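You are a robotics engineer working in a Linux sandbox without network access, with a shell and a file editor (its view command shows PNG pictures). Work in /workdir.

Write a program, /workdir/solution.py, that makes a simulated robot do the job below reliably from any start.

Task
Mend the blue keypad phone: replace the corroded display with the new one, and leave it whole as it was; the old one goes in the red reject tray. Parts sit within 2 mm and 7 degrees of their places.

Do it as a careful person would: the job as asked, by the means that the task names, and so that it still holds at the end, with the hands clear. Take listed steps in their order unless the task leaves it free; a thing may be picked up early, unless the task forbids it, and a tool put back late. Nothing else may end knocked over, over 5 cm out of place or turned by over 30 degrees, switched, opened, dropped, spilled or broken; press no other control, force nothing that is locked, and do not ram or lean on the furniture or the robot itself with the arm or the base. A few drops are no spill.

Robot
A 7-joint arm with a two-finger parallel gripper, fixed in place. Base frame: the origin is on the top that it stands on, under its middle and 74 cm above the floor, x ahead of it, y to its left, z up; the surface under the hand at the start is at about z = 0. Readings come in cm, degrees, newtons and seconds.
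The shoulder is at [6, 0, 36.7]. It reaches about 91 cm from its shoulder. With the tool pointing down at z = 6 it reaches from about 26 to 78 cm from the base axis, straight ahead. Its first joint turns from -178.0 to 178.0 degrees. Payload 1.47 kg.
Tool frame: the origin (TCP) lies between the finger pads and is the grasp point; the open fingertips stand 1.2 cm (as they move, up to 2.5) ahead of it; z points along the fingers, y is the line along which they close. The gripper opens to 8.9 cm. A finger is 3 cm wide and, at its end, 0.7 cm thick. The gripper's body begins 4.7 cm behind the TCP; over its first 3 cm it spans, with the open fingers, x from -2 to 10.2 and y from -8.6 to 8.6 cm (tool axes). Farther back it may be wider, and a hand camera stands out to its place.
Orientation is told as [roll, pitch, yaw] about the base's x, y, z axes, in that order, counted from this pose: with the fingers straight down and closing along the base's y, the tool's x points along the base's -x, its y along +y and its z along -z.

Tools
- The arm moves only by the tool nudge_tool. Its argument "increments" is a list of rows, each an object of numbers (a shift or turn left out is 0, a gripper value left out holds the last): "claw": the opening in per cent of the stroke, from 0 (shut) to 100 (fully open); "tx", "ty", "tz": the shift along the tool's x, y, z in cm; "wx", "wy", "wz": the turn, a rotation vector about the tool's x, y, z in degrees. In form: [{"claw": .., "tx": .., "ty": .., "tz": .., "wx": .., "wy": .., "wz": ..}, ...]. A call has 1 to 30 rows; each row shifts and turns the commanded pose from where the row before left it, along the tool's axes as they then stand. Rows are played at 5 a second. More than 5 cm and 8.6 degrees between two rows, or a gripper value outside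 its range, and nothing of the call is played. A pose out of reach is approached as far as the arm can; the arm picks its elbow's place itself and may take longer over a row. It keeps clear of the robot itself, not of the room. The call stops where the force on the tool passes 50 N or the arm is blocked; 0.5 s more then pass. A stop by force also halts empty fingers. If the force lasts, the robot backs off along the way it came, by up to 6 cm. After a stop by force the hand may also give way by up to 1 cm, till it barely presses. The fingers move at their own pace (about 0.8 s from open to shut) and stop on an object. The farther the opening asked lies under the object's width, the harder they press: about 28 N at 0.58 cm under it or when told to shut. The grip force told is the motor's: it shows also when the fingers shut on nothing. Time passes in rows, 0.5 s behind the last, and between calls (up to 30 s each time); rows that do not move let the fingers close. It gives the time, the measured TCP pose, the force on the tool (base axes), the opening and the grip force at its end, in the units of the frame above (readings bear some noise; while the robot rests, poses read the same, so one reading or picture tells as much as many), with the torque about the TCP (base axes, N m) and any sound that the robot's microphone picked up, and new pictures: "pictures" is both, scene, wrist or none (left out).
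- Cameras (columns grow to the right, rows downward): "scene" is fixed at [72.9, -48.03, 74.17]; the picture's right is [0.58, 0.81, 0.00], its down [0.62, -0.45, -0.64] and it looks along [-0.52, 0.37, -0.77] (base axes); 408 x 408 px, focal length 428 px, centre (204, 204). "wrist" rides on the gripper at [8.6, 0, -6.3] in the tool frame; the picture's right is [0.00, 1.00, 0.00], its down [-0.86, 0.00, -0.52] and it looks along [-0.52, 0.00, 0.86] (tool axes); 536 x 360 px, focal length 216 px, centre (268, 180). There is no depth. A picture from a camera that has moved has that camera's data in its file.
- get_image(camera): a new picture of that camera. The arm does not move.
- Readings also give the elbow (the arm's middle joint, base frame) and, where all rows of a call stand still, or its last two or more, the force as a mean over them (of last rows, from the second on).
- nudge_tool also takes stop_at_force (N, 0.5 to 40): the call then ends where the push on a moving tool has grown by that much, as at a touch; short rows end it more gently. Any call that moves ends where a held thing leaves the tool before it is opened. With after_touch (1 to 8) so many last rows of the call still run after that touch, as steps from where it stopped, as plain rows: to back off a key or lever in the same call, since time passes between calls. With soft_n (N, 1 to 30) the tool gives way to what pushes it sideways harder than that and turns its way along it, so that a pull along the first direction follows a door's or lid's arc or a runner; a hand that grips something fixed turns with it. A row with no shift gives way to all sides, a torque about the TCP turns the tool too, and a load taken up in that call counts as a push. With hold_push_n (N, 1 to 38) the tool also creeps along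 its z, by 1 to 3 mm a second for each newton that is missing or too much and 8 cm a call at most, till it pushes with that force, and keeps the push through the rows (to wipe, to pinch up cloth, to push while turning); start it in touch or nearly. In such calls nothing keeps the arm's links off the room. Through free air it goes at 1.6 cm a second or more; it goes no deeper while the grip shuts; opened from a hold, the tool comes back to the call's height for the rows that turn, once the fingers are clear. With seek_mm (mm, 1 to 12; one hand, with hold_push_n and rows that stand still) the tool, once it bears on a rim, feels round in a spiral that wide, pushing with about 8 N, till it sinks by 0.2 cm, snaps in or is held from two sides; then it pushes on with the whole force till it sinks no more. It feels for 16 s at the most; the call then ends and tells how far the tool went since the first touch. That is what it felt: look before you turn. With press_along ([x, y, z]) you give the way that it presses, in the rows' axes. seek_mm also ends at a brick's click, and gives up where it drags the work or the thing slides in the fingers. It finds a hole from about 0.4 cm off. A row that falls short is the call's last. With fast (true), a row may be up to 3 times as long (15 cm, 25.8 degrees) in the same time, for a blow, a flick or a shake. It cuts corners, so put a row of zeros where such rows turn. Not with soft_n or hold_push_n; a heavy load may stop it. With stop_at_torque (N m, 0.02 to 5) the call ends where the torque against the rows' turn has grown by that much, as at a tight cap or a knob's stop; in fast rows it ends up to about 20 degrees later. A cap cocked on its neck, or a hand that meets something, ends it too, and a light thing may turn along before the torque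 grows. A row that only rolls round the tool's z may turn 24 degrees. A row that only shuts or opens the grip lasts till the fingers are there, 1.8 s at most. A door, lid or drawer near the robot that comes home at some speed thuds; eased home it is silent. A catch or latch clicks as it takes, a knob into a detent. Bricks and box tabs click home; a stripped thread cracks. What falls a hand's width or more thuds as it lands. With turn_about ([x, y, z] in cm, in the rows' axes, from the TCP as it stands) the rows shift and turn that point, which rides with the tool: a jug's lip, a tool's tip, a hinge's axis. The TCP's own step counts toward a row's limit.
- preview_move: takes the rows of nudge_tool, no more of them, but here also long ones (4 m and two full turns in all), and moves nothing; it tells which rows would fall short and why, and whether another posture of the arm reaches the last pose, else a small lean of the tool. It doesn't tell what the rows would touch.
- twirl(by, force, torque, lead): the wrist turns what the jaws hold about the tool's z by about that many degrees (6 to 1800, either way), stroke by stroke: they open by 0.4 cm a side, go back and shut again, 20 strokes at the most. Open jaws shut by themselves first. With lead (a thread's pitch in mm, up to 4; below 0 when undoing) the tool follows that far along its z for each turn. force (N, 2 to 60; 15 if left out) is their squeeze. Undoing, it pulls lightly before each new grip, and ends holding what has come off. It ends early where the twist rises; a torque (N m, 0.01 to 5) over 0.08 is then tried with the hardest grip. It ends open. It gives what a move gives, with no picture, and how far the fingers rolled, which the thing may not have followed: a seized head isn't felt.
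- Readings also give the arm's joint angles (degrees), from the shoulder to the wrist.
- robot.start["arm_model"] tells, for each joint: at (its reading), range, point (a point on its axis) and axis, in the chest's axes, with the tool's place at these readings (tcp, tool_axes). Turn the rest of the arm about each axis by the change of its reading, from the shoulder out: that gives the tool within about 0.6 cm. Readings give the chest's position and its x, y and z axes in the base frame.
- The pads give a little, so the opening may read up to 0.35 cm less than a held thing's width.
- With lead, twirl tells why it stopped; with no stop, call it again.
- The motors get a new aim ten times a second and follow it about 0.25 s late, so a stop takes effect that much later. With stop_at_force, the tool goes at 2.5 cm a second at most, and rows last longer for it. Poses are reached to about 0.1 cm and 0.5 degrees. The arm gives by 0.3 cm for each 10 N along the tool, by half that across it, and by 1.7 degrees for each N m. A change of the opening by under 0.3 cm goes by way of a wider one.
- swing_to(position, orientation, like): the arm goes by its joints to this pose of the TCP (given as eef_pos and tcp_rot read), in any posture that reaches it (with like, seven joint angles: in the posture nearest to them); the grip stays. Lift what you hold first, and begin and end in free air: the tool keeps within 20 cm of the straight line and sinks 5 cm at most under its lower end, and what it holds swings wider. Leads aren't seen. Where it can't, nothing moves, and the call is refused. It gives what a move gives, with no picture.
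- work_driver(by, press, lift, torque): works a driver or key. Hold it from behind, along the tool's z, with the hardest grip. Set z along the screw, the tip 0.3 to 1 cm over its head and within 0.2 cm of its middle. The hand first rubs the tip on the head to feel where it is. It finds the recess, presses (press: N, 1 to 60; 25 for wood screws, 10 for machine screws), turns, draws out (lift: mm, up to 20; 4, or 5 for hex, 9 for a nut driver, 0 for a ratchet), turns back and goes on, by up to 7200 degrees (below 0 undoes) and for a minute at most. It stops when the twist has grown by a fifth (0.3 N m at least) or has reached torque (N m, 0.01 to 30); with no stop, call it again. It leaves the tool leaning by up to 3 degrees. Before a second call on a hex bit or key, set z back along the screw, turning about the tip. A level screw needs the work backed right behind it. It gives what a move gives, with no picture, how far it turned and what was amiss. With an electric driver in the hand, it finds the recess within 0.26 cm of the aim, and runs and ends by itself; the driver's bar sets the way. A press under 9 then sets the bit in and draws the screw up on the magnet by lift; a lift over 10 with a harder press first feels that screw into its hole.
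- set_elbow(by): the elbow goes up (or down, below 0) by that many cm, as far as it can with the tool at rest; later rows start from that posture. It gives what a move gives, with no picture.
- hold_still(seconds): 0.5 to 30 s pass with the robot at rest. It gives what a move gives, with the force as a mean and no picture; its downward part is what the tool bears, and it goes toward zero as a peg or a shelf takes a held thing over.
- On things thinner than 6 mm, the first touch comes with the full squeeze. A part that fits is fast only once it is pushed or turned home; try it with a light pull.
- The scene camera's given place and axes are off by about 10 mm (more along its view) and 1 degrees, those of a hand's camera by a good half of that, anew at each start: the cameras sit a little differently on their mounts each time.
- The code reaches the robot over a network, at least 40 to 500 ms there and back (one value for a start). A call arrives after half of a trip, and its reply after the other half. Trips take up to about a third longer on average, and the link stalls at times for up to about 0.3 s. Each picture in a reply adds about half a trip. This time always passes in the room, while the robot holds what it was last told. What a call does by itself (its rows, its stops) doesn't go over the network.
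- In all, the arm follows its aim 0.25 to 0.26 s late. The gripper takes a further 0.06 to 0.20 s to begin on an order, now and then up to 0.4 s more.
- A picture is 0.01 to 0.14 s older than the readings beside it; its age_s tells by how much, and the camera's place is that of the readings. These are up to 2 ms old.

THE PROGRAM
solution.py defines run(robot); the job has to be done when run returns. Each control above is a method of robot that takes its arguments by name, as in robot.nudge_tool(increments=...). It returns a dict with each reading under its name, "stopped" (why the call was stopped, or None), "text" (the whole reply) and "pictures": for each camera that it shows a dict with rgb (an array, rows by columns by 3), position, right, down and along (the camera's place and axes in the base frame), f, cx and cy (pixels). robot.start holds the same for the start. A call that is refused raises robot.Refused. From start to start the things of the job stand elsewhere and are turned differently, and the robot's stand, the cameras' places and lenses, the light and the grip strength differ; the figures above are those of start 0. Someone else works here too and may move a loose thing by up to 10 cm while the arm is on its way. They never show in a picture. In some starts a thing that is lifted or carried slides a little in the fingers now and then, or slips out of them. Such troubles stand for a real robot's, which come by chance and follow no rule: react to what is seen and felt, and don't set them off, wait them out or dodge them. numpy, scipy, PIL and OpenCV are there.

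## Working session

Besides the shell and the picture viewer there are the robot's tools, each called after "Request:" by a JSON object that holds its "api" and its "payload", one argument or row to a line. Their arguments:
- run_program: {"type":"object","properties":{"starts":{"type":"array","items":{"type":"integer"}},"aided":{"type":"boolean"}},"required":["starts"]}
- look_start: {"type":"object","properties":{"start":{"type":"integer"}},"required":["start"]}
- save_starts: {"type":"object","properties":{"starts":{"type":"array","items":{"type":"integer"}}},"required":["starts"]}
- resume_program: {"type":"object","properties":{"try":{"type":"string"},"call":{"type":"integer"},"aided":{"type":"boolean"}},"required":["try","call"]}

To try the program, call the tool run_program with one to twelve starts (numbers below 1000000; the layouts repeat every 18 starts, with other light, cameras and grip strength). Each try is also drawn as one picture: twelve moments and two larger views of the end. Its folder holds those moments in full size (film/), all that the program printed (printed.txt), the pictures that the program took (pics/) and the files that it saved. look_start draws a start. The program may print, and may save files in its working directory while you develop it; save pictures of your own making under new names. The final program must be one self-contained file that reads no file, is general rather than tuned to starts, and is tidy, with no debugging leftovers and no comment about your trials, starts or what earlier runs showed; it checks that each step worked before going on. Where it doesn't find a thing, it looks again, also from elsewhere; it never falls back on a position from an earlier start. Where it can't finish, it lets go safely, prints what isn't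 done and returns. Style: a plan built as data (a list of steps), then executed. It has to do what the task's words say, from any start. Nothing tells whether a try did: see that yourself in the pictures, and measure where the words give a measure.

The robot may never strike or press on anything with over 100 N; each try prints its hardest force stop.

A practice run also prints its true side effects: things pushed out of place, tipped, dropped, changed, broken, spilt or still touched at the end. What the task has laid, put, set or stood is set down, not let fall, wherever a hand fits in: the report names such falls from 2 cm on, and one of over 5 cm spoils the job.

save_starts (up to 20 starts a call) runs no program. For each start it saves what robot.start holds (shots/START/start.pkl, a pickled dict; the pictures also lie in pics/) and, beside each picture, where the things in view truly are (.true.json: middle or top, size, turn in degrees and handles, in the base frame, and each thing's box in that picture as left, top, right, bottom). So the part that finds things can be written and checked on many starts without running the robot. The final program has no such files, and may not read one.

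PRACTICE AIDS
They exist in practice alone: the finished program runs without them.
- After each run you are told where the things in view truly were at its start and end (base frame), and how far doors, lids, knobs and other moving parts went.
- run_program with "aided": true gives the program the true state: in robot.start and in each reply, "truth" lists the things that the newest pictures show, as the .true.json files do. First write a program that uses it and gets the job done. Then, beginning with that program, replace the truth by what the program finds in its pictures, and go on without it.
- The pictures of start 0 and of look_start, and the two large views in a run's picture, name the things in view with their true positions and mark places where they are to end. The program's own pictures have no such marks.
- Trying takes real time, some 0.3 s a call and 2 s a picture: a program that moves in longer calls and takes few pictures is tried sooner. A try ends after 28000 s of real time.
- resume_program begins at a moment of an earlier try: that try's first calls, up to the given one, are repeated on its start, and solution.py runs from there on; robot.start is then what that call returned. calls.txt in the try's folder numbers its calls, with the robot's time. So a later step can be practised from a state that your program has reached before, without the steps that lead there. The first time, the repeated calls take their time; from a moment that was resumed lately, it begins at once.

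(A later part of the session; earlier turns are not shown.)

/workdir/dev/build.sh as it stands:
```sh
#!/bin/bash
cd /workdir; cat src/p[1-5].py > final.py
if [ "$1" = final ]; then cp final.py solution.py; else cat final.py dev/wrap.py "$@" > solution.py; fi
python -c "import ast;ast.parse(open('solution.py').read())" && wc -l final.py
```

```bash
cd /workdir; cat src/p4*.py
```

```text
# ---------------------------------------------------------------- the things and how to hold them

# A grip closes on "width" with the fingertips "tip" above the part's underside, at (x, y) in its frame.
# It closes across the part, or "endwise".  The hand may "lean" about the line of closing, or stand "skew" so that
# the part turns as the fingers close.  With "feel" the fingertips first touch down on what is below.
Grip = namedtuple("Grip", "width tip x y endwise lean skew feel cost", defaults=(0.0, 0.0, False, 0, 0, False, 0.0))
# A grasp adds the tool's pose in the part's frame, the part's pose in the tool's once held, and the opening.
Grasp = namedtuple("Grasp", "grip frame held opening")


def long_grips(width, tips):
    return [Grip(width, tip, x, cost=abs(x) + rank) for rank, tip in enumerate(tips)
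            for x in (0, -1.2, 1.2, -2.5, 2.5, -4, 4)]


BOARD_GRIPS = (long_grips(4.5, (-0.35, -0.15)) + [Grip(2.6, 0.12, -1.0, -0.6, feel=True, cost=2.5)]
               + [Grip(4.5, 0.05, lean=lean, feel=True, cost=5) for lean in (-20, 20)])
DISPLAY_GRIPS = [Grip(width, tip, x, 0, endwise, lean, skew, False,
                      endwise + abs(x) + 2 * rank + abs(skew) / 4 + (1 + abs(lean) / 15 if lean else 0))
                 for width, endwise in ((3.8, False), (4.4, True))
                 for lean in (0, *range(-50, -5, 5), *range(10, 55, 5))
                 for rank, tip in enumerate((-0.45, 0.08) if lean else (0.15, 0.3))
                 for x in (0, -0.8, 0.8, -1.5, 1.5) for skew in (0, -8, 8)]


def grasps(grips):
    """Grasps for each grip, from either end and with a wide or narrow opening, sorted by width and opening."""
    groups = {}
    for grip, side, play in itertools.product(grips, (0, 180), (1.0, 0.5)):
        anchor = 1.5 * np.clip(grip.lean / 45, -1, 1)
        height = grip.tip + (1.5 - abs(anchor)) * np.sin(np.radians(abs(grip.lean)))
        spot = pose(yaw=90 * grip.endwise) @ pose(grip.x, grip.y, height, yaw=side)
        hand = pose(pitch=grip.lean) @ DOWN @ pose(x=-anchor, z=-fingertip(grip.width))
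        grasp = Grasp(grip._replace(cost=grip.cost + 2 * (1 - play)), spot @ pose(yaw=grip.skew) @ hand,
                      inverse(spot @ hand), grip.width + play + abs(grip.skew) / 30)
        groups.setdefault((grip.width, grasp.opening), []).append(grasp)
    return groups


def fits_phone(grip):
    """Whether a part held this way can be put into the phone."""
    return not (grip.endwise or grip.lean or grip.skew or grip.feel) and abs(grip.x) < 0.3 * grip.width


class Seat:
    """A part's place in the phone, and how the hand camera saw it there from the tool pose that took it out.

    The part may latch there, or lie inside a rib of that height, on which the fingertips come to rest.
    """

    def __init__(self, frame, latches=False, rib=-np.inf):
        self.frame, self.latches, self.rib = frame, latches, rib
        self.seen = self.tool = None


class Thing:
    """Something on the bench: its look, its latest pose, the heights at which it may lie flat, and its seat."""

    def __init__(self, name, shape, margin=0.05, grips=(), seat=None, levels=()):
        self.name, self.shape, self.margin = name, shape, margin
        self.grasps, self.seat = grasps(grips), seat
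        self.levels = np.array([0, *levels, *([seat.frame[2, 3]] if seat else [])])
        self.frame = None
        self.sure = self.seated = False
        self.failed_tools, self.dead_ends = [], []

    def resting(self, frame):
        """The level pose that a measured one stands for, if the thing lies flat on something known; else None."""
        height = self.levels[np.argmin(np.abs(self.levels - frame[2, 3]))]
        return levelled(frame, height) if abs(height - frame[2, 3]) < 0.25 and tilt(frame) < 12 else None

    def lies_flat(self):
        return self.resting(self.frame) is not None

    def solids(self):
        return self.frame @ self.shape.frame, self.shape.solids

    def corners(self):
        frame, extents = self.solids()
        return place(frame, np.concatenate([corners(extent) for extent in extents]))


Load = namedtuple("Load", "part grasp held")
TRAY_FLOOR, STAND_TOP, BATTERY_TOP = 0.4, 1.27, 2.0
WALL = (-200, 200), (31, 60), (0, 100)  # in the frame of the phone's fixture, which is screwed to the bench
BACK = pose(z=-3.5)
CELL = 0.5
CRUISE = 2.9


class Bench:
    """Where everything is, and where there is room."""

    def __init__(self):
        window = Seat(pose(-3, 0, 2.0), rib=0.15)
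        self.phone = Thing("phone", PHONE)
        self.cover = Thing("battery cover", COVER, 0.05, long_grips(5.6, (0.1, 0.4)), Seat(pose(z=3.3), True))
        self.housing = Thing("inner housing", HOUSING, 0.05, long_grips(5.4, (0.4, 0.8)), Seat(pose(z=1.9), True))
        self.board = Thing("circuit board", BOARD, 0.05, BOARD_GRIPS, Seat(pose(z=2.5)), [BATTERY_TOP])
        self.old_display = Thing("corroded display", OLD_DISPLAY, 0.05, DISPLAY_GRIPS, window, [TRAY_FLOOR])
        self.new_display = Thing("new display", NEW_DISPLAY, 0.05, DISPLAY_GRIPS, window, [STAND_TOP])
        self.stand = Thing("display stand", STAND, 0.1)
        self.tray = Thing("reject tray", TRAY, 0.3)
        self.leaflet = Thing("leaflet", LEAFLET, 1.0)
        self.things = list(vars(self).values())
        marks = np.arange(-REACH, REACH, CELL)
        self.cells = np.dstack([*np.meshgrid(marks, marks), np.zeros((len(marks),) * 2)])
        self.table = np.zeros(self.cells.shape[:2], bool)

    def others(self, thing):
        return [other for other in self.things if other is not thing and other.frame is not None]

    def obstacles(self, skip=None, floor=0.0, margin=0.0):
        groups = [boxes(np.eye(4), PEDESTAL, max(margin, 0.3)),
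                  boxes(np.eye(4), [((-200, 200), (-200, 200), (-10, floor))])]
        groups += [] if self.phone.frame is None else [boxes(self.phone.frame, [WALL])]
        groups += [boxes(*thing.solids(), max(margin, thing.margin)) for thing in self.others(skip)]
        return Boxes(*map(np.concatenate, zip(*groups)))

    def has_room(self, tools, part, *widths):
        """For each tool pose, whether the hand can be there with its fingers at these openings."""
        hand = HAND + [extent for width in widths for extent in fingers(width)]
        return in_reach(tools) & ~collides(tools, hand, self.obstacles(part))

    def passable(self, tools, width, load):
        """For each tool pose, whether hand and load pass well clear of everything, and above all loose things."""
        obstacles = self.obstacles(load and load.part, CRUISE, 0.35)
        blocked = collides(tools, HAND + fingers(width), obstacles)
        if load:
            blocked |= collides(tools @ load.held, load.part.shape.solids, obstacles)
        return in_reach(tools) & ~blocked

    def free_grasps(self, part, frame):
        """The grasps for which the hand has room on its way in to a part in this pose, each with its cost."""
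        for (width, opening), group in part.grasps.items():
            tools = frame @ np.array([grasp.frame for grasp in group])
            free = np.flatnonzero(self.has_room(tools, part, width, opening))
            for back in (3.5, 2.2, 1.0):
                free = free[self.has_room(tools[free] @ pose(z=-back), part, opening)] if len(free) else free
            if len(free):
                bulk = HAND + [extent for extent in fingers(opening) if extent[2][1] < 0]
                tight = sum(1.0 * collides(tools[free], bulk, self.obstacles(part), gap) for gap in (0.3, 0.6, 1.0))
                costs = tight + np.abs(polar(tools[free])[:, 5]) / 60
                for failed in part.failed_tools:
                    costs += 2 * ((tools[free, :3, :3] * failed[:3, :3]).sum(axis=(1, 2)) > 2.8)
                yield from ((group[index].grip.cost + cost, group[index]) for index, cost in zip(free, costs))

    def ways(self, start, goal, width, load=None):
        """Free ways from start to goal, low ones first.  A hand that starts in a tight spot may work out of it."""
        first, last = polar(start), polar(goal)

        def is_free(stations):
            free = self.passable(from_polar(stations), width, load)
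            return free | ((effort(first, stations) < 3) & (np.cumsum(free) == 0) & tight_start & free.any())

        tight_start, tight_goal = ~self.passable(np.array([start, goal]), width, load)
        for rise in () if tight_goal else (1.0, 4.0, 12.0) if load else (12.0,):
            plain = (route for route in plain_routes(first, last, rise)
                     if is_free(np.concatenate([steps(*ends) for ends in zip(route, route[1:])])).all())
            yield from map(legs, itertools.islice(plain, 0, 7, 3))
            route = winding_route(first, last, rise, is_free)
            if route:
                yield legs(route)

    def over(self, tool, load, way_in=SINK):
        """The nearest pose back along the way in at which the load can be carried, or None."""
        tools = twist(np.outer(np.arange(1.0, 5, 0.1), [*-way_in, 0, 0, 0])) @ tool
        free = np.flatnonzero(self.passable(tools, load.grasp.grip.width, load))
        return tools[free[1]] if len(free) > 1 else None

    def chart(self, view):
        """Note where a view shows bare table top."""
        pixels = view.project(self.cells.reshape(-1, 3)).reshape(*self.table.shape, 2)
        steep = np.linalg.norm(self.cells - view.frame[:3, 3], axis=2) < 2.5 * view.frame[2, 3]
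        self.table |= steep & (sample(view.evidence("table", 1.0), pixels) > 0.3)

    def gaps(self, part, points, taken=()):
        """How far each of these rows of points is from the table's edge and from things other than the part."""
        free = cv2.morphologyEx(self.table.astype(np.uint8), cv2.MORPH_CLOSE, np.ones((3, 3)))
        for outline in [thing.corners() for thing in self.others(part)] + list(taken):
            cv2.fillConvexPoly(free, cv2.convexHull(np.round((outline[:, :2] + REACH) / CELL).astype(np.int32)), 0)
        return sample(CELL * cv2.distanceTransform(free, cv2.DIST_L2, 5), (points[..., :2] + REACH) / CELL + 0.5)

    def room(self, part, frames, taken=()):
        """The least gap around the part if it lay in each of these poses."""
        return self.gaps(part, place(frames, part.shape.edges[::2]), taken).min(axis=1)

    def parking(self, part, taken=()):
        """Free places on the table for a part, the best first: near, roomy and in line with the phone."""
        marks = np.arange(-42, 42, 1.5)
        spots = np.array(list(itertools.product(marks, marks, [0], [0], [0], (0, -35, 35, -70, 70, 90, 180))))
        frames = self.phone.frame @ twist(spots)
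        room = self.room(part, frames, taken)
        detour = np.linalg.norm(frames[:, :2, 3] - part.frame[:2, 3], axis=1) + np.hypot(*spots[:, :2].T)
        bearing, radius = polar(frames @ DOWN).T[:2]
        swing, wanted = np.abs(bearing - polar(self.phone.frame @ DOWN)[0]), 1.7 + np.ptp(part.shape.edges[:, 0]) / 7
        cost = (detour / 2 + 5 * np.maximum(0, wanted - room) + np.abs(spots[:, 5]) / 5
                + np.maximum(0, 26 - radius) + np.maximum(0, swing - 35) / 3)
        for dead_end in part.dead_ends:
            cost += 15 * (np.linalg.norm(frames[:, :2, 3] - dead_end[:2, 3], axis=1) < 8)
        usable = np.flatnonzero((room > 1.5) & (radius > 22))
        return frames[usable[np.argsort(cost[usable])][:1500]]

    def slides(self, part):
        """Ways for a part to slide, best first, each as its frame turned to face that way and the shifts."""
        core, slides = part.shape.solids[:1] + [(0.7, -0.7), (0.7, -0.7), (0, 0)], []
        for side, length in itertools.product(range(0, 360, 90), (3.5, 6)):
            facing = part.frame @ pose(yaw=side)
            shifts = twist(np.outer(np.linspace(0, length, 10), [*levelled(facing)[:3, 0], 0, 0, 0]))
            end = shifts[-1] @ part.frame
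            stays_up = self.gaps(part, end[None, None, :3, 3]).min() > 1 or distance(end, self.phone.frame) < 11
            if stays_up and not collides(raised(shifts[3:] @ part.frame, 0.6), core, self.obstacles(part)).any():
                openness = np.minimum(self.gaps(part, place(end[None], part.shape.edges)), 3).mean()
                slides.append((openness + 3 * any(self.free_grasps(part, levelled(end))), facing, shifts))
        return [slide[1:] for slide in sorted(slides, key=lambda slide: -slide[0])]

    def shoves(self, part):
        """Strokes of the shut fingers, as tool poses, that have room and make a part slide."""
        for facing, shifts in self.slides(part):
            rear, flank, _ = np.abs(place(inverse(facing) @ part.frame, part.shape.edges)).max(axis=0)
            for aside, depth, (turn, gap) in itertools.product((0, -0.4, 0.4, -0.8, 0.8), (0.6, 0.1),
                                                               ((90, 1.4), (-90, 1.4), (0, 2), (180, 2))):
                spot = facing @ pose(-rear, aside * flank)
                start = levelled(spot, max(spot[2, 3] - depth, 0.15) + fingertip(0)) @ pose(-gap, yaw=turn) @ DOWN
                if self.has_room(start[None], None, 0)[0] and self.has_room(shifts @ start, part, 0).all():
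                    yield shifts @ start


# ---------------------------------------------------------------- where parts are to go

class Target:
    """A place for a part: the poses that will do, and a test whether the part is there."""
    base = None
    exact = False

    def __init__(self, bench, part):
        self.bench, self.part = bench, part

    def approaches(self, goals, load):
        """Goals at which the hand has room, no two alike, each with the tool pose to carry the load to."""
        bench, grasp = self.bench, load.grasp
        tools = raised(goals @ inverse(grasp.held), 0.1 if self.exact else 0.6)
        goals = goals[bench.has_room(tools, self.part, grasp.grip.width, grasp.opening)
                      & bench.has_room(tools @ BACK, self.part, grasp.opening)
                      & (self.exact | (np.abs(polar(tools)[:, 5]) < 120))]
        while len(goals):
            goal = goals[0]
            over = bench.over(goal @ inverse(load.held), load)
            if over is not None:
                yield goal, over
            apart = np.linalg.norm(goals[:, :3, 3] - goal[:3, 3], axis=1)
            goals = goals[(apart > 0.9) | (goals[:, :3, 0] @ goal[:3, 0] < 0.9)]


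class OnTable(Target):
    def goals(self):
        """Places with a straight way back to the phone first.  The cover leaves the nearest one to the housing."""
        bench, taken = self.bench, []
        if self.part is bench.cover and bench.housing.seated:
            taken = [place(spot, HOUSING.edges) for spot in bench.parking(bench.housing)[:1]]
        goals = bench.parking(self.part, taken)
        if self.part.seat.tool is None or not len(goals):
            return goals
        return goals[np.argsort(~self.lead_home(goals), kind="stable")]

    def lead_home(self, goals):
        """For each goal, whether the part can be held there as it is in its seat, and be brought straight over that."""
        bench, part, seat = self.bench, self.part, self.part.seat
        load, width = Load(part, None, inverse(seat.tool) @ seat.seen), np.ptp(part.shape.edges[:, 1]) + 1
        tools = goals @ inverse(load.held)
        there, home = polar(raised(tools, seat.seen[2, 3] + 1.5)), polar(raised(seat.tool, 1.5))
        easy = bench.has_room(tools, part, width) & (np.abs(there[:, 5]) < max(60, abs(home[5]) + 10))
        for share in np.linspace(0, 0.9, 10):
            if easy.any():
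                easy[easy] = bench.passable(from_polar(there[easy] * (1 - share) + home * share), width, load)
        return easy

    def reached(self):
        frame = self.part.frame
        return frame[2, 3] < 0.25 and tilt(frame) < 3 and self.bench.room(self.part, frame[None])[0] > 1.0


class OnBattery(Target):
    """The thin board rests on the battery, where the fingers can get below its edges again."""
    REST = pose(1.8, 0, BATTERY_TOP)

    def __init__(self, bench, part):
        super().__init__(bench, part)
        self.base = bench.housing

    def goals(self):
        return np.array([self.base.frame @ self.REST @ pose(yaw=yaw) for yaw in (0, 180)])

    def reached(self):
        x, y, z = offset(self.base.frame @ self.REST, self.part.frame)[:3]
        return abs(x) < 1.5 and abs(y) < 1.0 and abs(z) < 0.3 and tilt(self.part.frame) < 3


class InTray(Target):
    def __init__(self, bench, part):
        super().__init__(bench, part)
        self.base = bench.tray

    def inside(self, frames, margin):
        outline = place(inverse(self.base.frame) @ frames, self.part.shape.edges)
        return (np.abs(outline) < [5.7 - margin, 4.2 - margin, 1.6]).all(axis=(-2, -1))

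    def goals(self):
        """Poses near the tray's middle first.  Tipped onto one end, the part can go where the hand must lean."""
        spots = np.array(list(itertools.product(np.arange(-3, 3.1, 0.75), np.arange(-1.5, 1.6, 0.75), [0],
                                                [0], [0], range(0, 360, 30))))
        tips = np.array([0, -10, 10, -20, 20, -30, 30])
        rests = np.array([pose(z=TRAY_FLOOR + 2.2 * np.sin(np.radians(abs(tip))), pitch=tip) for tip in tips])
        level = self.base.frame @ twist(spots)
        turn = np.degrees(np.arccos(np.clip(level[:, :3, 0] @ self.part.frame[:3, 0], -1, 1)))
        cost = (np.hypot(*spots[:, :2].T) + turn / 60)[:, None] + np.abs(tips) / 8
        usable = self.inside(level, 0.7)
        return (level[usable, None] @ rests).reshape(-1, 4, 4)[np.argsort(cost[usable].ravel())]

    def reached(self):
        return self.inside(self.part.frame, -0.3) and self.part.frame[2, 3] > TRAY_FLOOR / 2


class InPhone(Target):
    exact = True

    def goals(self):
        return (self.bench.phone.frame @ self.part.seat.frame)[None]

    def miss(self, frame):
        """By how much a pose is off the seat: sideways and upward at the worst point, and upward on average."""
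        edges = self.part.shape.edges
        shift = place(inverse(self.part.seat.seen) @ frame, edges) - edges
        return np.linalg.norm(shift[:, :2], axis=1).max(), shift[:, 2].max(), shift[:, 2].mean()

    def reached(self):
        return self.part.seated
```

```bash
cd /workdir; sed -n 1,280p src/p5.py
```

```text
# ---------------------------------------------------------------- the job

PLAIN, SEEN, MADE_OUT, GLIMPSED = 0.68, 0.62, 0.5, 0.4
# How far a thing may be from where it is believed to be: three shifts and three turns.
FLAT = (0.5, 0.5, 0.01, 0.1, 0.1, 3)
LEVEL = (0.8, 0.8, 0.05, 0.3, 0.3, 6)
BETWEEN = (0.2, 0.1, 0.01, 0.1, 0.1, 1)
SLID = (0.6, 0.1, 0.4, 1.5, 8, 1.5)
NEARBY = (0.3, 0.3, 0.15, 1.5, 1.5, 2.5)
ANYHOW = (0.6, 0.6, 0.6, 8, 8, 6)
# Spots about the aim at which a part is offered to its seat, one after the other.
AROUND = [(0, 0), (0, 0), (0.07, 0), (-0.07, 0), (0, 0.06), (0, -0.06), (0, 0),
          (0.13, 0), (-0.13, 0), (0.06, 0.06), (-0.06, -0.06), (0.06, -0.06), (-0.06, 0.06)]


class Mender:
    """Finds, takes and puts the parts, and checks each time that it has worked."""

    def __init__(self, robot):
        self.arm, self.bench = Arm(robot), Bench()
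        self.first_pose = self.arm.pose
        self.first_view = self.overview = self.arm.mask(View(robot.start["pictures"]["wrist"], self.arm.wrist))
        self.scene_view = View(robot.start["pictures"]["scene"], self.arm.scene)
        self.load = None

    # ---- getting about

    def way_to(self, goal, width, onward=()):
        """A free route to a pose that the arm can follow, together with the legs onward from it, or None."""
        ways = self.bench.ways(self.arm.pose, goal, width, self.load)
        return next((way for way in itertools.islice(ways, 4) if self.arm.can_drive([*way, *onward])), None)

    def drive(self, way):
        self.arm.drive(way, 2.5 if self.load else 4.4)
        self.check_load()

    def travel(self, goal):
        """Go to a pose by a free route; tells whether there was one."""
        way = self.way_to(goal, self.arm.width)
        if way is not None:
            self.drive(way)
        return way is not None

    def regroup(self, bearing):
        """Take the empty hand up into free air, at this bearing if it can get there, and straighten the arm."""
        self.arm.lift_elbow()
        now = polar(self.arm.pose)
        for station in ([bearing, 31, 32, 0, 0, 0], [now[0], 31, 32, 0, 0, now[5]], now + [0, 3, 16, 0, 0, 0]):
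            if self.travel(from_polar(np.array(station))):
                return self.arm.straighten(self.arm.pose)

    def unwind(self):
        if self.arm.is_wound() and not self.load:
            self.regroup(polar(self.arm.pose)[0])

    def check_load(self):
        if self.load and self.arm.width < self.load.grasp.grip.width - 0.4:
            raise Slip("the part is no longer between the fingers")

    # ---- looking

    def look(self):
        view = self.arm.look()
        if self.bench.leaflet.frame is not None:
            view.hide(self.bench.leaflet.corners(), 2)
        if self.load:
            view.hide(place(self.arm.pose @ self.load.held, self.load.part.shape.edges), 6)
        return view

    def look_at(self, point, height, apart_from=None):
        """A view of a point from the nearest pose that shows it and its surroundings, or None."""
        height, marks = 7 if self.load else height, np.arange(-12, 12.1, 2)
        spots = np.array(list(itertools.product(point[0] + marks, point[1] + marks, [height],
                                                [0], [0], range(0, 360, 30))))
        tools = twist(spots) @ DOWN
        eyes = tools @ inverse(self.first_pose) @ self.first_view.frame
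        around = point + np.array([(x, y, 0) for x in (-4, 0, 4) for y in (-4, 0, 4)])
        pixels = self.first_view.project(around, eye=eyes)
        hidden = 1 - self.first_view.shows(pixels.reshape(-1, 2)).reshape(len(tools), -1).mean(axis=1)
        cost = (np.linalg.norm(eyes[:, :3, 3] - point, axis=1) + 20 * hidden + np.abs(polar(tools)[:, 5]) / 30
                + np.linalg.norm(pixels[:, 4] - self.first_view.centre, axis=1) / 40
                + 2 * np.maximum(0, 24 - polar(tools)[:, 1]))
        usable = self.bench.passable(tools, STROKE, self.load) & (hidden < 0.5)
        if apart_from is not None:
            usable &= np.linalg.norm(eyes[:, :3, 3] - apart_from.frame[:3, 3], axis=1) > 8
        rays = twist(np.c_[np.linspace(point, eyes[usable, :3, 3], 12)[3:].reshape(-1, 3),
                           np.zeros((9 * usable.sum(), 3))])
        usable[usable] = ~collides(rays, [((-1, 1),) * 3], self.bench.obstacles()).reshape(9, -1)[1:].any(axis=0)
        self.unwind()
        for tool in tools[usable][np.argsort(cost[usable])][:40:5]:
            if self.travel(tool):
                if not self.load:
                    self.arm.set_opening(STROKE)
                view = self.look()
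                self.bench.chart(view)
                return view
        return None

    def confirm(self, thing, view):
        """Whether a view shows a thing about where it is believed to be; corrects its pose if so."""
        spread = FLAT if thing.seated else NEARBY if thing.seat else LEVEL
        frame, score = track(thing.shape, thing.frame, [view], spread)
        thing.sure = score > SEEN
        if thing.sure:
            self.note(thing, frame, [view])
        return thing.sure

    def note(self, thing, frame, views):
        """Take a measured pose as the thing's own, made exact in height where it lies flat."""
        bench, flat = self.bench, thing.resting(frame)
        if flat is not None:
            frame = levelled(polish(thing.shape, flat, views, flat, np.array(FLAT)), flat[2, 3])
        if thing.frame is not None and distance(thing.frame, frame) > 0.8:
            thing.failed_tools.clear()
        thing.frame, thing.sure = frame, True
        if thing is bench.new_display and frame[2, 3] == STAND_TOP:
            bench.stand.frame = levelled(frame)

    def close_up(self, part, expected):
        """Pose of a part between the fingers.  Its expected height and tilt stand unless it has plainly slid."""
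        view = self.arm.picture("wrist")
        frame, score = track(part.shape, expected, [view], BETWEEN)
        if not part.seated:
            slid, slid_score = track(part.shape, frame, [view], SLID)
            if slid_score > score + 0.025 and np.abs(offset(expected, slid)[2:5] / [0.17, 2, 2.5]).max() > 1:
                frame, score = slid, slid_score
        if score < MADE_OUT:
            raise Trouble(f"the {part.name} cannot be made out between the fingers")
        return frame

    def candidates(self, thing, view, heights, spread, count):
        """Poses of a thing that a view suggests, best first.  A tray of the same colour is not taken for it."""
        tray = self.bench.tray
        if view is None:
            return []
        if thing is not tray and thing.shape.clue == tray.shape.clue:
            view.hide(tray.corners(), 2)
        found = search(thing.shape, view, heights, spread, count)
        found += [] if thing.frame is None else [track(thing.shape, thing.frame, [view], spread)]
        return sorted(found, key=lambda fit: -fit[1])

    def likely_spots(self, thing, heights):
        """Points to look at for a thing, and from how high: its last place, hints from afar, then all around."""
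        if thing.frame is not None:
            yield thing.frame[:3, 3], 10
        afar = self.arm.picture("scene")
        if self.bench.leaflet.frame is not None:
            afar.hide(self.bench.leaflet.corners(), 2)
        for view in (afar, self.overview):
            for frame, score in search(thing.shape, view, heights, LEVEL, 2)[:1]:
                if score > GLIMPSED:
                    yield frame[:3, 3], 10
        for spot in ((0, 0), (17, 3), (-20, 0), (0, -12), (-20, -12), (17, -12), (20, 14), (-35, 0), (30, 0)):
            yield place(self.bench.phone.frame, np.array([[*spot, 0]]))[0], 18

    def find(self, thing):
        """Search for a thing until two close views agree on its pose."""
        heights, spread = ((0, 0.6, 1.3, 2.0, 2.7, 3.5), ANYHOW) if thing.seat else ((0,), LEVEL)
        for point, height in self.likely_spots(thing, heights):
            for _ in range(3):
                first = self.look_at(point, height)
                found = self.candidates(thing, first, heights, spread, 3)
                if not found or found[0][1] < GLIMPSED:
                    break
                moved = np.linalg.norm(found[0][0][:2, 3] - point[:2])
                point, was_close, height = found[0][0][:3, 3], height == 10 and moved < 4, 10
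                if was_close:
                    second = self.look_at(point, height, first)
                    views = [first, second] if second else [first]
                    found += self.candidates(thing, second, heights, spread, 2)
                    frame, score = max((track(thing.shape, frame, views, spread) for frame, _ in found),
                                       key=lambda fit: fit[1])
                    if score <= SEEN:
                        break
                    for share in (1, 1, 0.5):
                        frame = track(thing.shape, frame, views, np.multiply(spread, share))[0]
                    return self.note(thing, frame, views)
        raise Lost(f"the {thing.name} was not found")

    # ---- the first look round

    def rise_over(self, point):
        """Go above a point, higher than anything on the bench, with the arm straight and the camera outward."""
        arm, start, goal = self.arm, polar(self.arm.pose), polar(pose(*point) @ DOWN)
        over = np.r_[goal[0], max(goal[1], 31), 32, 0, 0, 0]
        self.drive(legs([start, np.r_[start[0], max(start[1], 31), max(start[2], 32), start[3:]]]))
        if not (arm.is_wound() and arm.straighten(from_polar(over))):
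            up = polar(arm.pose)
            self.drive(legs([up, np.r_[over[:2], up[2:]], over]))

    def scan_from(self, point):
        """Look around from high above a point for the phone and the leaflet."""
        bench, arm = self.bench, self.arm
        self.rise_over(point)
        overhead = arm.pose
        for turn in (0, 70, -70):
            arm.move(overhead @ pose(yaw=turn), 4)
            view = arm.look()
            for thing in (bench.phone, bench.leaflet):
                found = search(thing.shape, view, [0], LEVEL, 4) if thing.frame is None else []
                if found and found[0][1] > PLAIN:
                    thing.frame = levelled(found[0][0])
                    if thing is bench.phone:
                        self.overview = view
                        view.learn_table(thing.frame)
                        self.scene_view.learn_table(thing.frame)
            if bench.phone.frame is not None and bench.leaflet.frame is not None:
                return

    def find_phone(self):
        """Look for the phone where the first pictures hint at it, then in the middle of the scene."""
        hints = [hint for view in (self.first_view, self.scene_view) for hint in search(PHONE, view, [0], LEVEL, 2)]
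        points = [frame[:3, 3] for frame, score in sorted(hints, key=lambda hint: -hint[1])[:1] if score > SEEN]
        for point in points + [self.scene_view.lift(self.scene_view.centre[None], 0)[0]]:
            self.scan_from(point)
            if self.bench.phone.frame is not None:
                return
        raise Lost("the phone was not found")

    def survey(self):
        """Measure the phone closely, the camera's own error with it, and chart the free table around it."""
        bench, views = self.bench, [self.overview]
        self.unwind()
        bearing, radius = polar(bench.phone.frame @ DOWN)[:2]
        for aside, out, height, turn in ((0, 5, 19, 0), (-2, 2, 11, 90), (0, 2, 9, 0), (2, 2, 11, -90)):
            station = np.array([bearing + np.degrees(aside / radius), max(radius, 22) + out, height, 0, 0, turn])
            if self.travel(from_polar(station)):
                views.append(self.arm.look())
        phone = calibrate(views, bench.phone.frame)
        if len(views) < 3 or quality(PHONE, phone, views) < SEEN:
            raise Trouble("the phone could not be measured")
        bench.phone.frame = max((phone, phone @ pose(yaw=180)),
                                key=lambda frame: quality(COVER, frame @ bench.cover.seat.frame, views[1:]))
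        for part in (bench.cover, bench.housing, bench.board, bench.old_display):
            part.frame = bench.phone.frame @ part.seat.frame
            part.sure = part.seated = True
        if bench.leaflet.frame is not None:
            bench.leaflet.frame = levelled(track(LEAFLET, bench.leaflet.frame, views, LEVEL)[0])
        for view in views:
            bench.chart(view)
            if bench.leaflet.frame is not None:
                view.hide(bench.leaflet.corners(), 2)

    def locate(self, name):
        self.find(getattr(self.bench, name))

    # ---- taking

    def options(self, part, target):
        """Grasps that might do, best first, each with the place to bring the part to: the target or a halfway stop."""
        options, halfway, flat = [], self.resting_place(part), part.lies_flat()
        for cost, grasp in self.bench.free_grasps(part, part.frame):
            tool = self.bench.phone.frame @ part.seat.frame @ grasp.frame
            if part.seated:
                cost += 10 * (abs(polar(tool)[5]) > 110) + 20 * (not fits_phone(grasp.grip))
            if not target.exact or (flat and fits_phone(grasp.grip) and tool[:3, 0] @ part.seat.tool[:3, 0] > 0):
                options.append((cost, grasp, target))
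            if type(halfway) is not type(target):
                options.append((cost + 7, grasp, halfway))
        return [option[1:] for option in sorted(options, key=lambda option: option[0])]

    def choose(self, part, target):
        """The best grasp and stop with which the part can be taken and brought on, and the way to it; or None."""
        bench, arm, goals, tries = self.bench, self.arm, {}, 0
        for grasp, stop in self.options(part, target):
            tool, load = part.frame @ grasp.frame, Load(part, grasp, grasp.held)
            clear = bench.over(tool, load, tool[:3, 2])
            if clear is None or not bench.passable((tool @ BACK)[None], grasp.opening, None)[0]:
                continue
            if stop not in goals:
                goals[stop] = stop.goals()
            places = list(itertools.islice(stop.approaches(goals[stop], load), 4))
            if not places:
                continue
            if abs(arm.width - grasp.opening) > 0.3:
                arm.set_opening(grasp.opening)
            there_and_back = [tool[None], clear[None]]
            way = self.way_to(tool @ BACK, grasp.opening, there_and_back)
```

```bash
cd /workdir; sed -n 280,540p src/p5.py; cat dev/wrap.py
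```

```text
            way = self.way_to(tool @ BACK, grasp.opening, there_and_back)
            for goal, over in places if way is not None else ():
                carry = next(bench.ways(clear, over, grasp.grip.width, load), None)
                if carry is not None and arm.can_drive([*way, clear[None], *carry, (goal @ inverse(grasp.held))[None]]):
                    return grasp, way, stop
            tries += 1
            if tries == 30:
                break
        return None

    def take(self, part, grasp, way):
        """Go to the part, look at it once more, grip it and lift it."""
        arm, grip, expected = self.arm, grasp.grip, part.frame
        part.failed_tools.append(expected @ grasp.frame)
        arm.set_opening(grasp.opening)
        self.drive(way)
        if not self.confirm(part, self.look()) or distance(part.frame, expected) > 0.8:
            raise Trouble(f"the {part.name} is not where it was")
        tool, part.sure = part.frame @ grasp.frame, False
        arm.move(tool @ pose(z=-2.0))
        touched = arm.reach_in(tool) if part.lies_flat() and not grip.feel else arm.feel(tool, tool[:3, 2], 0.4)
        miss = offset(tool, arm.pose)
        if miss[2] < (-0.3 if touched else min(-0.3, 1.3 * grip.tip)):
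            raise Trouble(f"the fingers did not get down beside the {part.name}")
        if part.seat.seen is None:
            part.seat.seen, part.seat.tool = self.close_up(part, part.frame), tool
        part.seated = False
        arm.set_opening(grip.width - 0.6)
        if abs(arm.width - grip.width) > 0.35:
            arm.set_opening(grasp.opening)
            raise Trouble(f"the fingers did not close on the {part.name}")
        self.load = Load(part, grasp, pose(x=-miss[0], z=-miss[2]) @ grasp.held)
        part.failed_tools.clear()
        clear = self.bench.over(arm.pose, self.load, tool[:3, 2])
        arm.move(arm.pose @ pose(z=-1.0), 0.12)
        self.check_load()
        if clear is not None:
            arm.move(clear, 0.5)

    # ---- putting

    def carry(self, target):
        """Bring the load over the best free goal of the target; gives that goal."""
        self.load.part.frame = self.arm.pose @ self.load.held
        for goal, over in itertools.islice(target.approaches(target.goals(), self.load), 6):
            if self.travel(over):
                return goal
        raise Trouble(f"there is no way to carry the {self.load.part.name} to its place")

    def put(self, target):
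        """Set the load down at the target, where things may have been moved meanwhile, and let go of it."""
        bench, part = self.bench, self.load.part
        for _ in range(3):
            goal = self.carry(target)
            if target.base is bench.tray:
                before = bench.tray.frame
                if not self.confirm(bench.tray, self.look()):
                    self.find(bench.tray)
                if distance(before, bench.tray.frame) > 0.5:
                    continue
            tool = goal @ inverse(self.load.held)
            touched = self.arm.feel(tool, SINK, 0.6)
            self.check_load()
            if touched and self.arm.pose[2, 3] < tool[2, 3] + 0.7:
                self.release()
                self.arm.move(self.arm.pose @ BACK, 0.7)
                self.confirm(part, self.look())
                return
            self.arm.move(raised(tool, CRUISE + 0.2))
            for thing in [target.base] if target.base else [bench.tray, bench.new_display]:
                if thing is not part:
                    self.find(thing)
        raise Trouble(f"the {part.name} could not be set down")

    def release(self, push=0.0):
        part, grasp, held = self.load
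        part.frame, self.load = self.arm.pose @ held, None
        self.arm.set_opening(grasp.opening, push)

    def fit(self, target):
        """Put the load into its seat in the phone, and check that it lies there as it did, and has latched."""
        arm, part = self.arm, self.load.part
        wanted = arm.latches + part.seat.latches
        self.carry(target)
        self.insert(target)
        if part.seat.latches and arm.latches < wanted:
            arm.sink(0.7, 12)
        self.release(0.15 * part.seat.latches)
        part.frame = self.close_up(part, part.seat.seen)
        aside, above, _ = target.miss(part.frame)
        arm.move(arm.pose @ BACK, 0.7)
        self.confirm(part, self.look())
        if not part.seat.latches:
            part.seated = aside < 0.13 and above < 0.11
        elif aside < 0.25 and above < 0.6:
            part.seated = arm.latches >= wanted or self.press_home(part, wanted)
        if not part.seated:
            raise Trouble(f"the {part.name} does not lie in its seat")

    def insert(self, target):
        """Lower the load into its seat, at the aim and then at spots around it, until it goes all the way."""
        arm, (part, grasp, _) = self.arm, self.load
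        clear, play = (1.0, 0.35) if part.seat.latches else (0.5, 0.07)
        for aside in AROUND:
            held = inverse(arm.pose) @ self.close_up(part, arm.pose @ self.load.held)
            self.load, goal = Load(part, grasp, held), part.seat.seen @ pose(*aside)
            tools = raised(target.goals() @ inverse(held) @ pose(y=held[1, 3]), 0.15)
            if not self.bench.has_room(tools, part, grasp.grip.width, grasp.opening)[0]:
                raise Trouble(f"the {part.name} has slid too far in the fingers")
            arm.line_up(raised(goal, clear), held)
            arm.sink(clear + 0.4)
            self.check_load()
            above_rib = arm.pose[2, 3] - fingertip(grasp.grip.width) - goal[2, 3] - part.seat.rib
            if min(target.miss(arm.pose @ held)[2], above_rib) < play:
                return
            arm.move(raised(arm.pose, clear + 0.2), 0.15)
        raise Trouble(f"the {part.name} does not go into its seat")

    def press_home(self, part, wanted):
        """Press a part down with the shut fingertips; tells whether the wanted count of latches is then reached."""
        arm, top = self.arm, part.shape.solids[:, 2, 1].max()
        tool = min((part.seat.seen @ pose(z=top + fingertip(0), yaw=side) @ DOWN for side in (0, 180)),
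                   key=lambda tool: abs(polar(tool)[5]))
        if self.travel(raised(tool, 2.0)):
            arm.set_opening(0)
            for force in (20, 32):
                if arm.latches < wanted:
                    arm.feel(tool, SINK, 1.6, force)
            arm.move(raised(tool, 2.0))
        return arm.latches >= wanted

    # ---- mishaps

    def resting_place(self, part):
        return (OnBattery if part is self.bench.board else OnTable)(self.bench, part)

    def lay_down(self):
        """Lower the load where it is until it rests on something, and let go."""
        self.arm.feel(raised(self.arm.pose, -(self.arm.pose @ self.load.held)[2, 3]), SINK, 0.3)
        self.release()

    def shove(self, part):
        """Slide a part that cannot be gripped where it lies away from what it leans on or lies next to."""
        arm = self.arm
        for stroke in itertools.islice(self.bench.shoves(part), 12):
            way = self.way_to(raised(stroke[0], 5), arm.width, [stroke[:1], stroke[1:]])
            if way is not None:
                self.drive(way)
                arm.set_opening(0)
                if arm.feel(stroke[0], SINK, 0):
                    arm.move(raised(arm.pose, 0.2))
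                arm.play(arm.rows(line(arm.pose, stroke[-1] @ inverse(stroke[0]) @ arm.pose, 0.3)), stop_at_force=6)
                return arm.move(raised(arm.pose, 5), 0.7)

    def back_off(self):
        """Draw the empty hand back along its axis until it is clear of everything."""
        tools = self.arm.pose @ twist(np.outer(np.arange(0, 4.1, 0.5), [0, 0, -1, 0, 0, 0]))
        self.arm.move(tools[np.argmax([*self.bench.passable(tools[:-1], self.arm.width, None), True])], 0.7)

    def recover(self, trouble):
        """After a mishap, end with empty fingers above the bench."""
        if self.load:
            part = self.load.part
            try:
                if not isinstance(trouble, Slip):
                    return self.put(self.resting_place(part))
            except Slip:
                pass
            except Trouble:
                with contextlib.suppress(Trouble):
                    if self.load:
                        self.lay_down()
            if self.load:
                self.release()
            part.frame, part.sure = levelled(part.frame), False
        for _ in range(2):
            with contextlib.suppress(Trouble):
                return self.back_off()

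    # ---- the steps

    def transfer(self, name, destination):
        """Bring a part to its destination, by way of a halfway stop where one grasp will not do for both ends."""
        part = getattr(self.bench, name)
        target = destination(self.bench, part)
        for _ in range(4):
            if not (part.sure or part.seated):
                self.find(part)
            if target.reached():
                return
            self.unwind()
            choice = self.choose(part, target)
            if choice is None:
                self.regroup(polar(part.frame @ DOWN)[0])
                choice = self.choose(part, target)
            if choice is None:
                part.sure = False
                if part.frame[2, 3] == 0 or not part.lies_flat():
                    self.shove(part)
                raise Trouble(f"there is no way to take hold of the {part.name}")
            grasp, way, stop = choice
            if stop is not target:
                part.dead_ends.append(part.frame)
            self.take(part, grasp, way)
            (self.fit if stop.exact else self.put)(stop)
        raise Trouble(f"the {part.name} has not come to its place")

    def stand_clear(self):
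        """Lift the open hand well above the work."""
        station = polar(self.arm.pose)
        self.arm.set_opening(STROKE)
        self.travel(from_polar(np.r_[station[0], max(station[1], 28), max(station[2], 18), 0, 0, 0]))

    def perform(self, step):
        """Do a step, and try it again whatever slips or shifts on the way."""
        vain_searches = 0
        for tries_left in reversed(range(step.tries)):
            try:
                return step.action(self, *step.arguments)
            except (Trouble, self.arm.robot.Refused) as trouble:
                self.recover(trouble)
                vain_searches += isinstance(trouble, Lost)
                if not tries_left or vain_searches == 3:
                    raise
                print(f"Trying again: {trouble}.")


Step = namedtuple("Step", "title tries action arguments", defaults=((),))
PLAN = [
    Step("find the phone", 2, Mender.find_phone),
    Step("measure the phone and the room around it", 2, Mender.survey),
    Step("find the new display", 3, Mender.locate, ("new_display",)),
    Step("find the reject tray", 3, Mender.locate, ("tray",)),
    Step("take off the battery cover", 12, Mender.transfer, ("cover", OnTable)),
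    Step("take out the inner housing with the battery", 12, Mender.transfer, ("housing", OnTable)),
    Step("lift out the circuit board", 12, Mender.transfer, ("board", OnBattery)),
    Step("put the corroded display in the reject tray", 12, Mender.transfer, ("old_display", InTray)),
    Step("seat the new display", 16, Mender.transfer, ("new_display", InPhone)),
    Step("put the circuit board back on its pins", 12, Mender.transfer, ("board", InPhone)),
    Step("snap the inner housing back", 12, Mender.transfer, ("housing", InPhone)),
    Step("snap the battery cover back", 12, Mender.transfer, ("cover", InPhone)),
    Step("move the hand clear", 2, Mender.stand_clear),
]


def run(robot):
    mender = Mender(robot)
    for index, step in enumerate(PLAN):
        try:
            mender.perform(step)
        except (Trouble, robot.Refused) as trouble:
            print(f"Stopped: {trouble}.")
            print("Not done:", "; ".join(later.title for later in PLAN[index:]) + ".")
            return
        print(f"Done: {step.title}.")


# ======== DEV HARNESS
import pickle, time, traceback, functools
np.set_printoptions(precision=2, suppress=True, linewidth=200)
_LOG = open('log.txt', 'w'); _T0 = time.process_time(); _S = dict(t=0, n=0, W={}, m=None, depth=0)
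_print = print
def log(*a): _print('[%5.0f c%3d cpu%4.0f]' % (_S['t'], _S['n'], time.process_time() - _T0), *a, file=_LOG, flush=True)
def print(*a): log('PRINT', *a); _print(*a)
NAMES = {id(COVER): 'blue battery cover', id(HOUSING): 'grey inner housing', id(BOARD): 'red circuit board', id(OLD_DISPLAY): 'corroded display',
         id(NEW_DISPLAY): 'new display', id(TRAY): 'red reject tray', id(LEAFLET): 'leaflet', id(PHONE): 'phone fascia'}
def PF(F):
    m = _S['m']; P = m.bench.phone.frame if m and m.bench.phone.frame is not None else np.eye(4)
    G = inverse(P) @ F; return '(%.2f %.2f %.2f yaw %.1f tilt %.1f)' % (*G[:3, 3], heading(G), tilt(G))
def TR(shape):
    t = _S['W'].get(NAMES.get(id(shape)))
    return '' if not t else 'TRUE ' + PF(pose(*t['centre'][:2], t['foot_top_z'][0], yaw=t['yaw']))[:-9] + 'tilt %s)' % t['tilt']
class Spy:
    def __init__(s, r): s.r = r; s.start = r.start; s.Refused = r.Refused
    def __getattr__(s, name):
        def call(**k):
            if name == 'nudge_tool' and 'inject' in globals(): 
                o = inject(s, k)
                if o: return o
            j0, e0 = (_S['m'].arm.joints, _S['m'].arm.elbow_height) if _S['m'] else (0, 0)
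            try: o = getattr(s.r, name)(**k)
            except s.r.Refused as e: log('      REFUSED', name, e); raise
            _S['n'] += name != 'preview_move'; _S['t'] = o.get('t', _S['t'])
            for t in o.get('truth') or []: _S['W'][t['name']] = t
            extra = [x for x in o['text'].split('\n') if x.startswith(('heard', 'the '))]
            if name == 'preview_move':
                if 'would fall short' in o: log('      preview', len(k['increments']), o['would fall short'][:110])
            elif name == 'nudge_tool':
                if extra or (o['stopped'] and 'changed by' not in o['stopped']): log('      EVENT', o['stopped'], extra)
            elif name == 'set_elbow': log('      ELBOW', j0.round(), e0, '->', np.array(o['joint angles']).round(), o['elbow'], extra or '', offset(_S['m'].arm.pose, pose(*o['eef_pos']))[:3])
            elif name == 'swing_to': log('      swing', np.array(k['like']).round(), np.array(o['joint angles']).round(), extra or '')
            elif name == 'get_image':
                m = _S['m']; log('      picture', k['camera'], extra or '')
                pickle.dump(dict(pic=o['pictures'][k['camera']], truth=o.get('truth'), pose=m.arm.pose, width=m.arm.width, error=m.arm.wrist.error, table=m.arm.wrist.table,
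                                 things={t.name: t.frame for t in m.bench.things}, load=m.load and (m.load.part.name, m.load.held)), open('%03d.pkl' % _S['n'], 'wb'))
            return o
        return call
def _wrap(owner, name, after=None, before=None):
    f = getattr(owner, name) if owner else globals()[name]
    @functools.wraps(f)
    def g(*a, **k):
        if before: before(*a, **k)
        _S['depth'] += name in ('search', 'calibrate')
        try: r = f(*a, **k)
        finally: _S['depth'] -= name in ('search', 'calibrate')
        if after: after(r, *a, **k)
        return r
    setattr(owner, name, g) if owner else globals().__setitem__(name, g)
_wrap(None, 'track', lambda r, sh, st, v, sp: _S['depth'] or log('    track', NAMES.get(id(sh)), len(v), 'q %.2f' % r[1], PF(r[0]), 'from', PF(st), TR(sh)))
_wrap(None, 'search', lambda r, sh, *a: log('    search', NAMES.get(id(sh)), ' '.join('%.2f %s' % (q, PF(F)) for F, q in r), TR(sh)))
_wrap(None, 'calibrate', lambda r, v, p: log('    calibrate', len(v), offset(np.eye(4), v[0].camera.error), 'phone', r[:3, 3], heading(r), 'q', [round(quality(PHONE, r, [x]), 2) for x in v],
      'dir', [round(quality(COVER, r @ pose(z=3.3, yaw=y), v[1:]), 3) for y in (0, 180)], v[0].camera.table))
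_wrap(Mender, 'choose', lambda r, m, part, t: log('  choose', part.name, type(t).__name__, r and (tuple(r[0].grip), r[0].opening, 'psi %.0f' % polar(part.frame @ r[0].frame)[5], type(r[2]).__name__)))
_wrap(Mender, 'carry', lambda r, m, t: log('  carried to', PF(r), 'at', PF(m.arm.pose @ m.load.held)))
_wrap(Mender, 'look_at', lambda r, m, p, h, a=None: log('  look_at', PF(pose(*p)), h, r and (PF(m.arm.pose), 'psi %.0f' % polar(m.arm.pose)[5])))
_wrap(Mender, 'close_up', lambda r, m, p, e: log('  close_up', offset(e, r), 'vs seen', p.seat.seen is not None and offset(p.seat.seen, r), 'in tool', offset(m.arm.pose @ DOWN, r), 'w', m.arm.width))
_wrap(Mender, 'press_home', lambda r, m, p, w: log('  pressed', r))
_wrap(Mender, 'note', lambda r, m, t, f, v: log('    noted', t.name, PF(t.frame), TR(t.shape)))
_wrap(Mender, 'drive', lambda r, m, w: log('      joints', m.arm.joints.round()))
_wrap(InPhone, 'miss', lambda r, t, f: log('    miss', np.array(r), offset(t.part.seat.seen, f)))
_wrap(Arm, 'line_up', lambda r, a, g, h: log('    lined', offset(g, a.pose @ h)))
_wrap(Arm, 'sink', lambda r, a, d, f=2.5: d > .31 and log('    sink', r, 'F', f, 'z %.2f' % a.pose[2, 3]))
_wrap(Arm, 'feel', lambda r, a, g, d, b, f=2.5: log('    feel', r, 'F', f, 'miss', (inverse(_S['m'].bench.phone.frame)[:3, :3] @ (a.pose[:3, 3] - g[:3, 3])), _S['m'].load and PF(a.pose @ _S['m'].load.held)))
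_wrap(Mender, '__init__', None, lambda m, r: _S.__setitem__('m0', m))
_init = Mender.__init__
def _i(m, r): _init(m, r); _S['m'] = m
Mender.__init__ = _i
_run = run
def run(robot):
    try: _run(Spy(robot))
    except Exception: log(traceback.format_exc()); _print(traceback.format_exc()[-1500:])
    log('END')
_wrap(Arm, 'reach_in', lambda r, a, g: log('    reach_in', r, offset(g, a.pose)))
_wrap(Arm, 'set_opening', lambda r, a, w, p=0: abs(a.width - w) > .2 and log('    opening', w, a.width))
_wrap(Mender, 'shove', lambda r, m, p: log('  shove ended at', PF(m.arm.pose)), lambda m, p: log('  shove', PF(p.frame), [(PF(f), np.linalg.norm(s[-1][:3, 3])) for f, s in m.bench.slides(p)[:3]]))
```

```bash
cd /workdir; dev/build.sh; awk 'length>120' src/*.py; cat dev/show.sh
```

```text
1640 final.py
#!/bin/bash
# brief log of one run
grep -v "picture\|  track\|  search\|joints\|look_at\|Done:\|preview" /workdir/runs/$1/log.txt | sed 's/np.float64//g; s/ cpu *[0-9]*\]/]/; s/  */ /g; s/stopped in row [0-9]*: the force on the tool changed.*as the tool got//; s/; the commanded pose is now the measured one//' | cut -c1-${2:-200}
```

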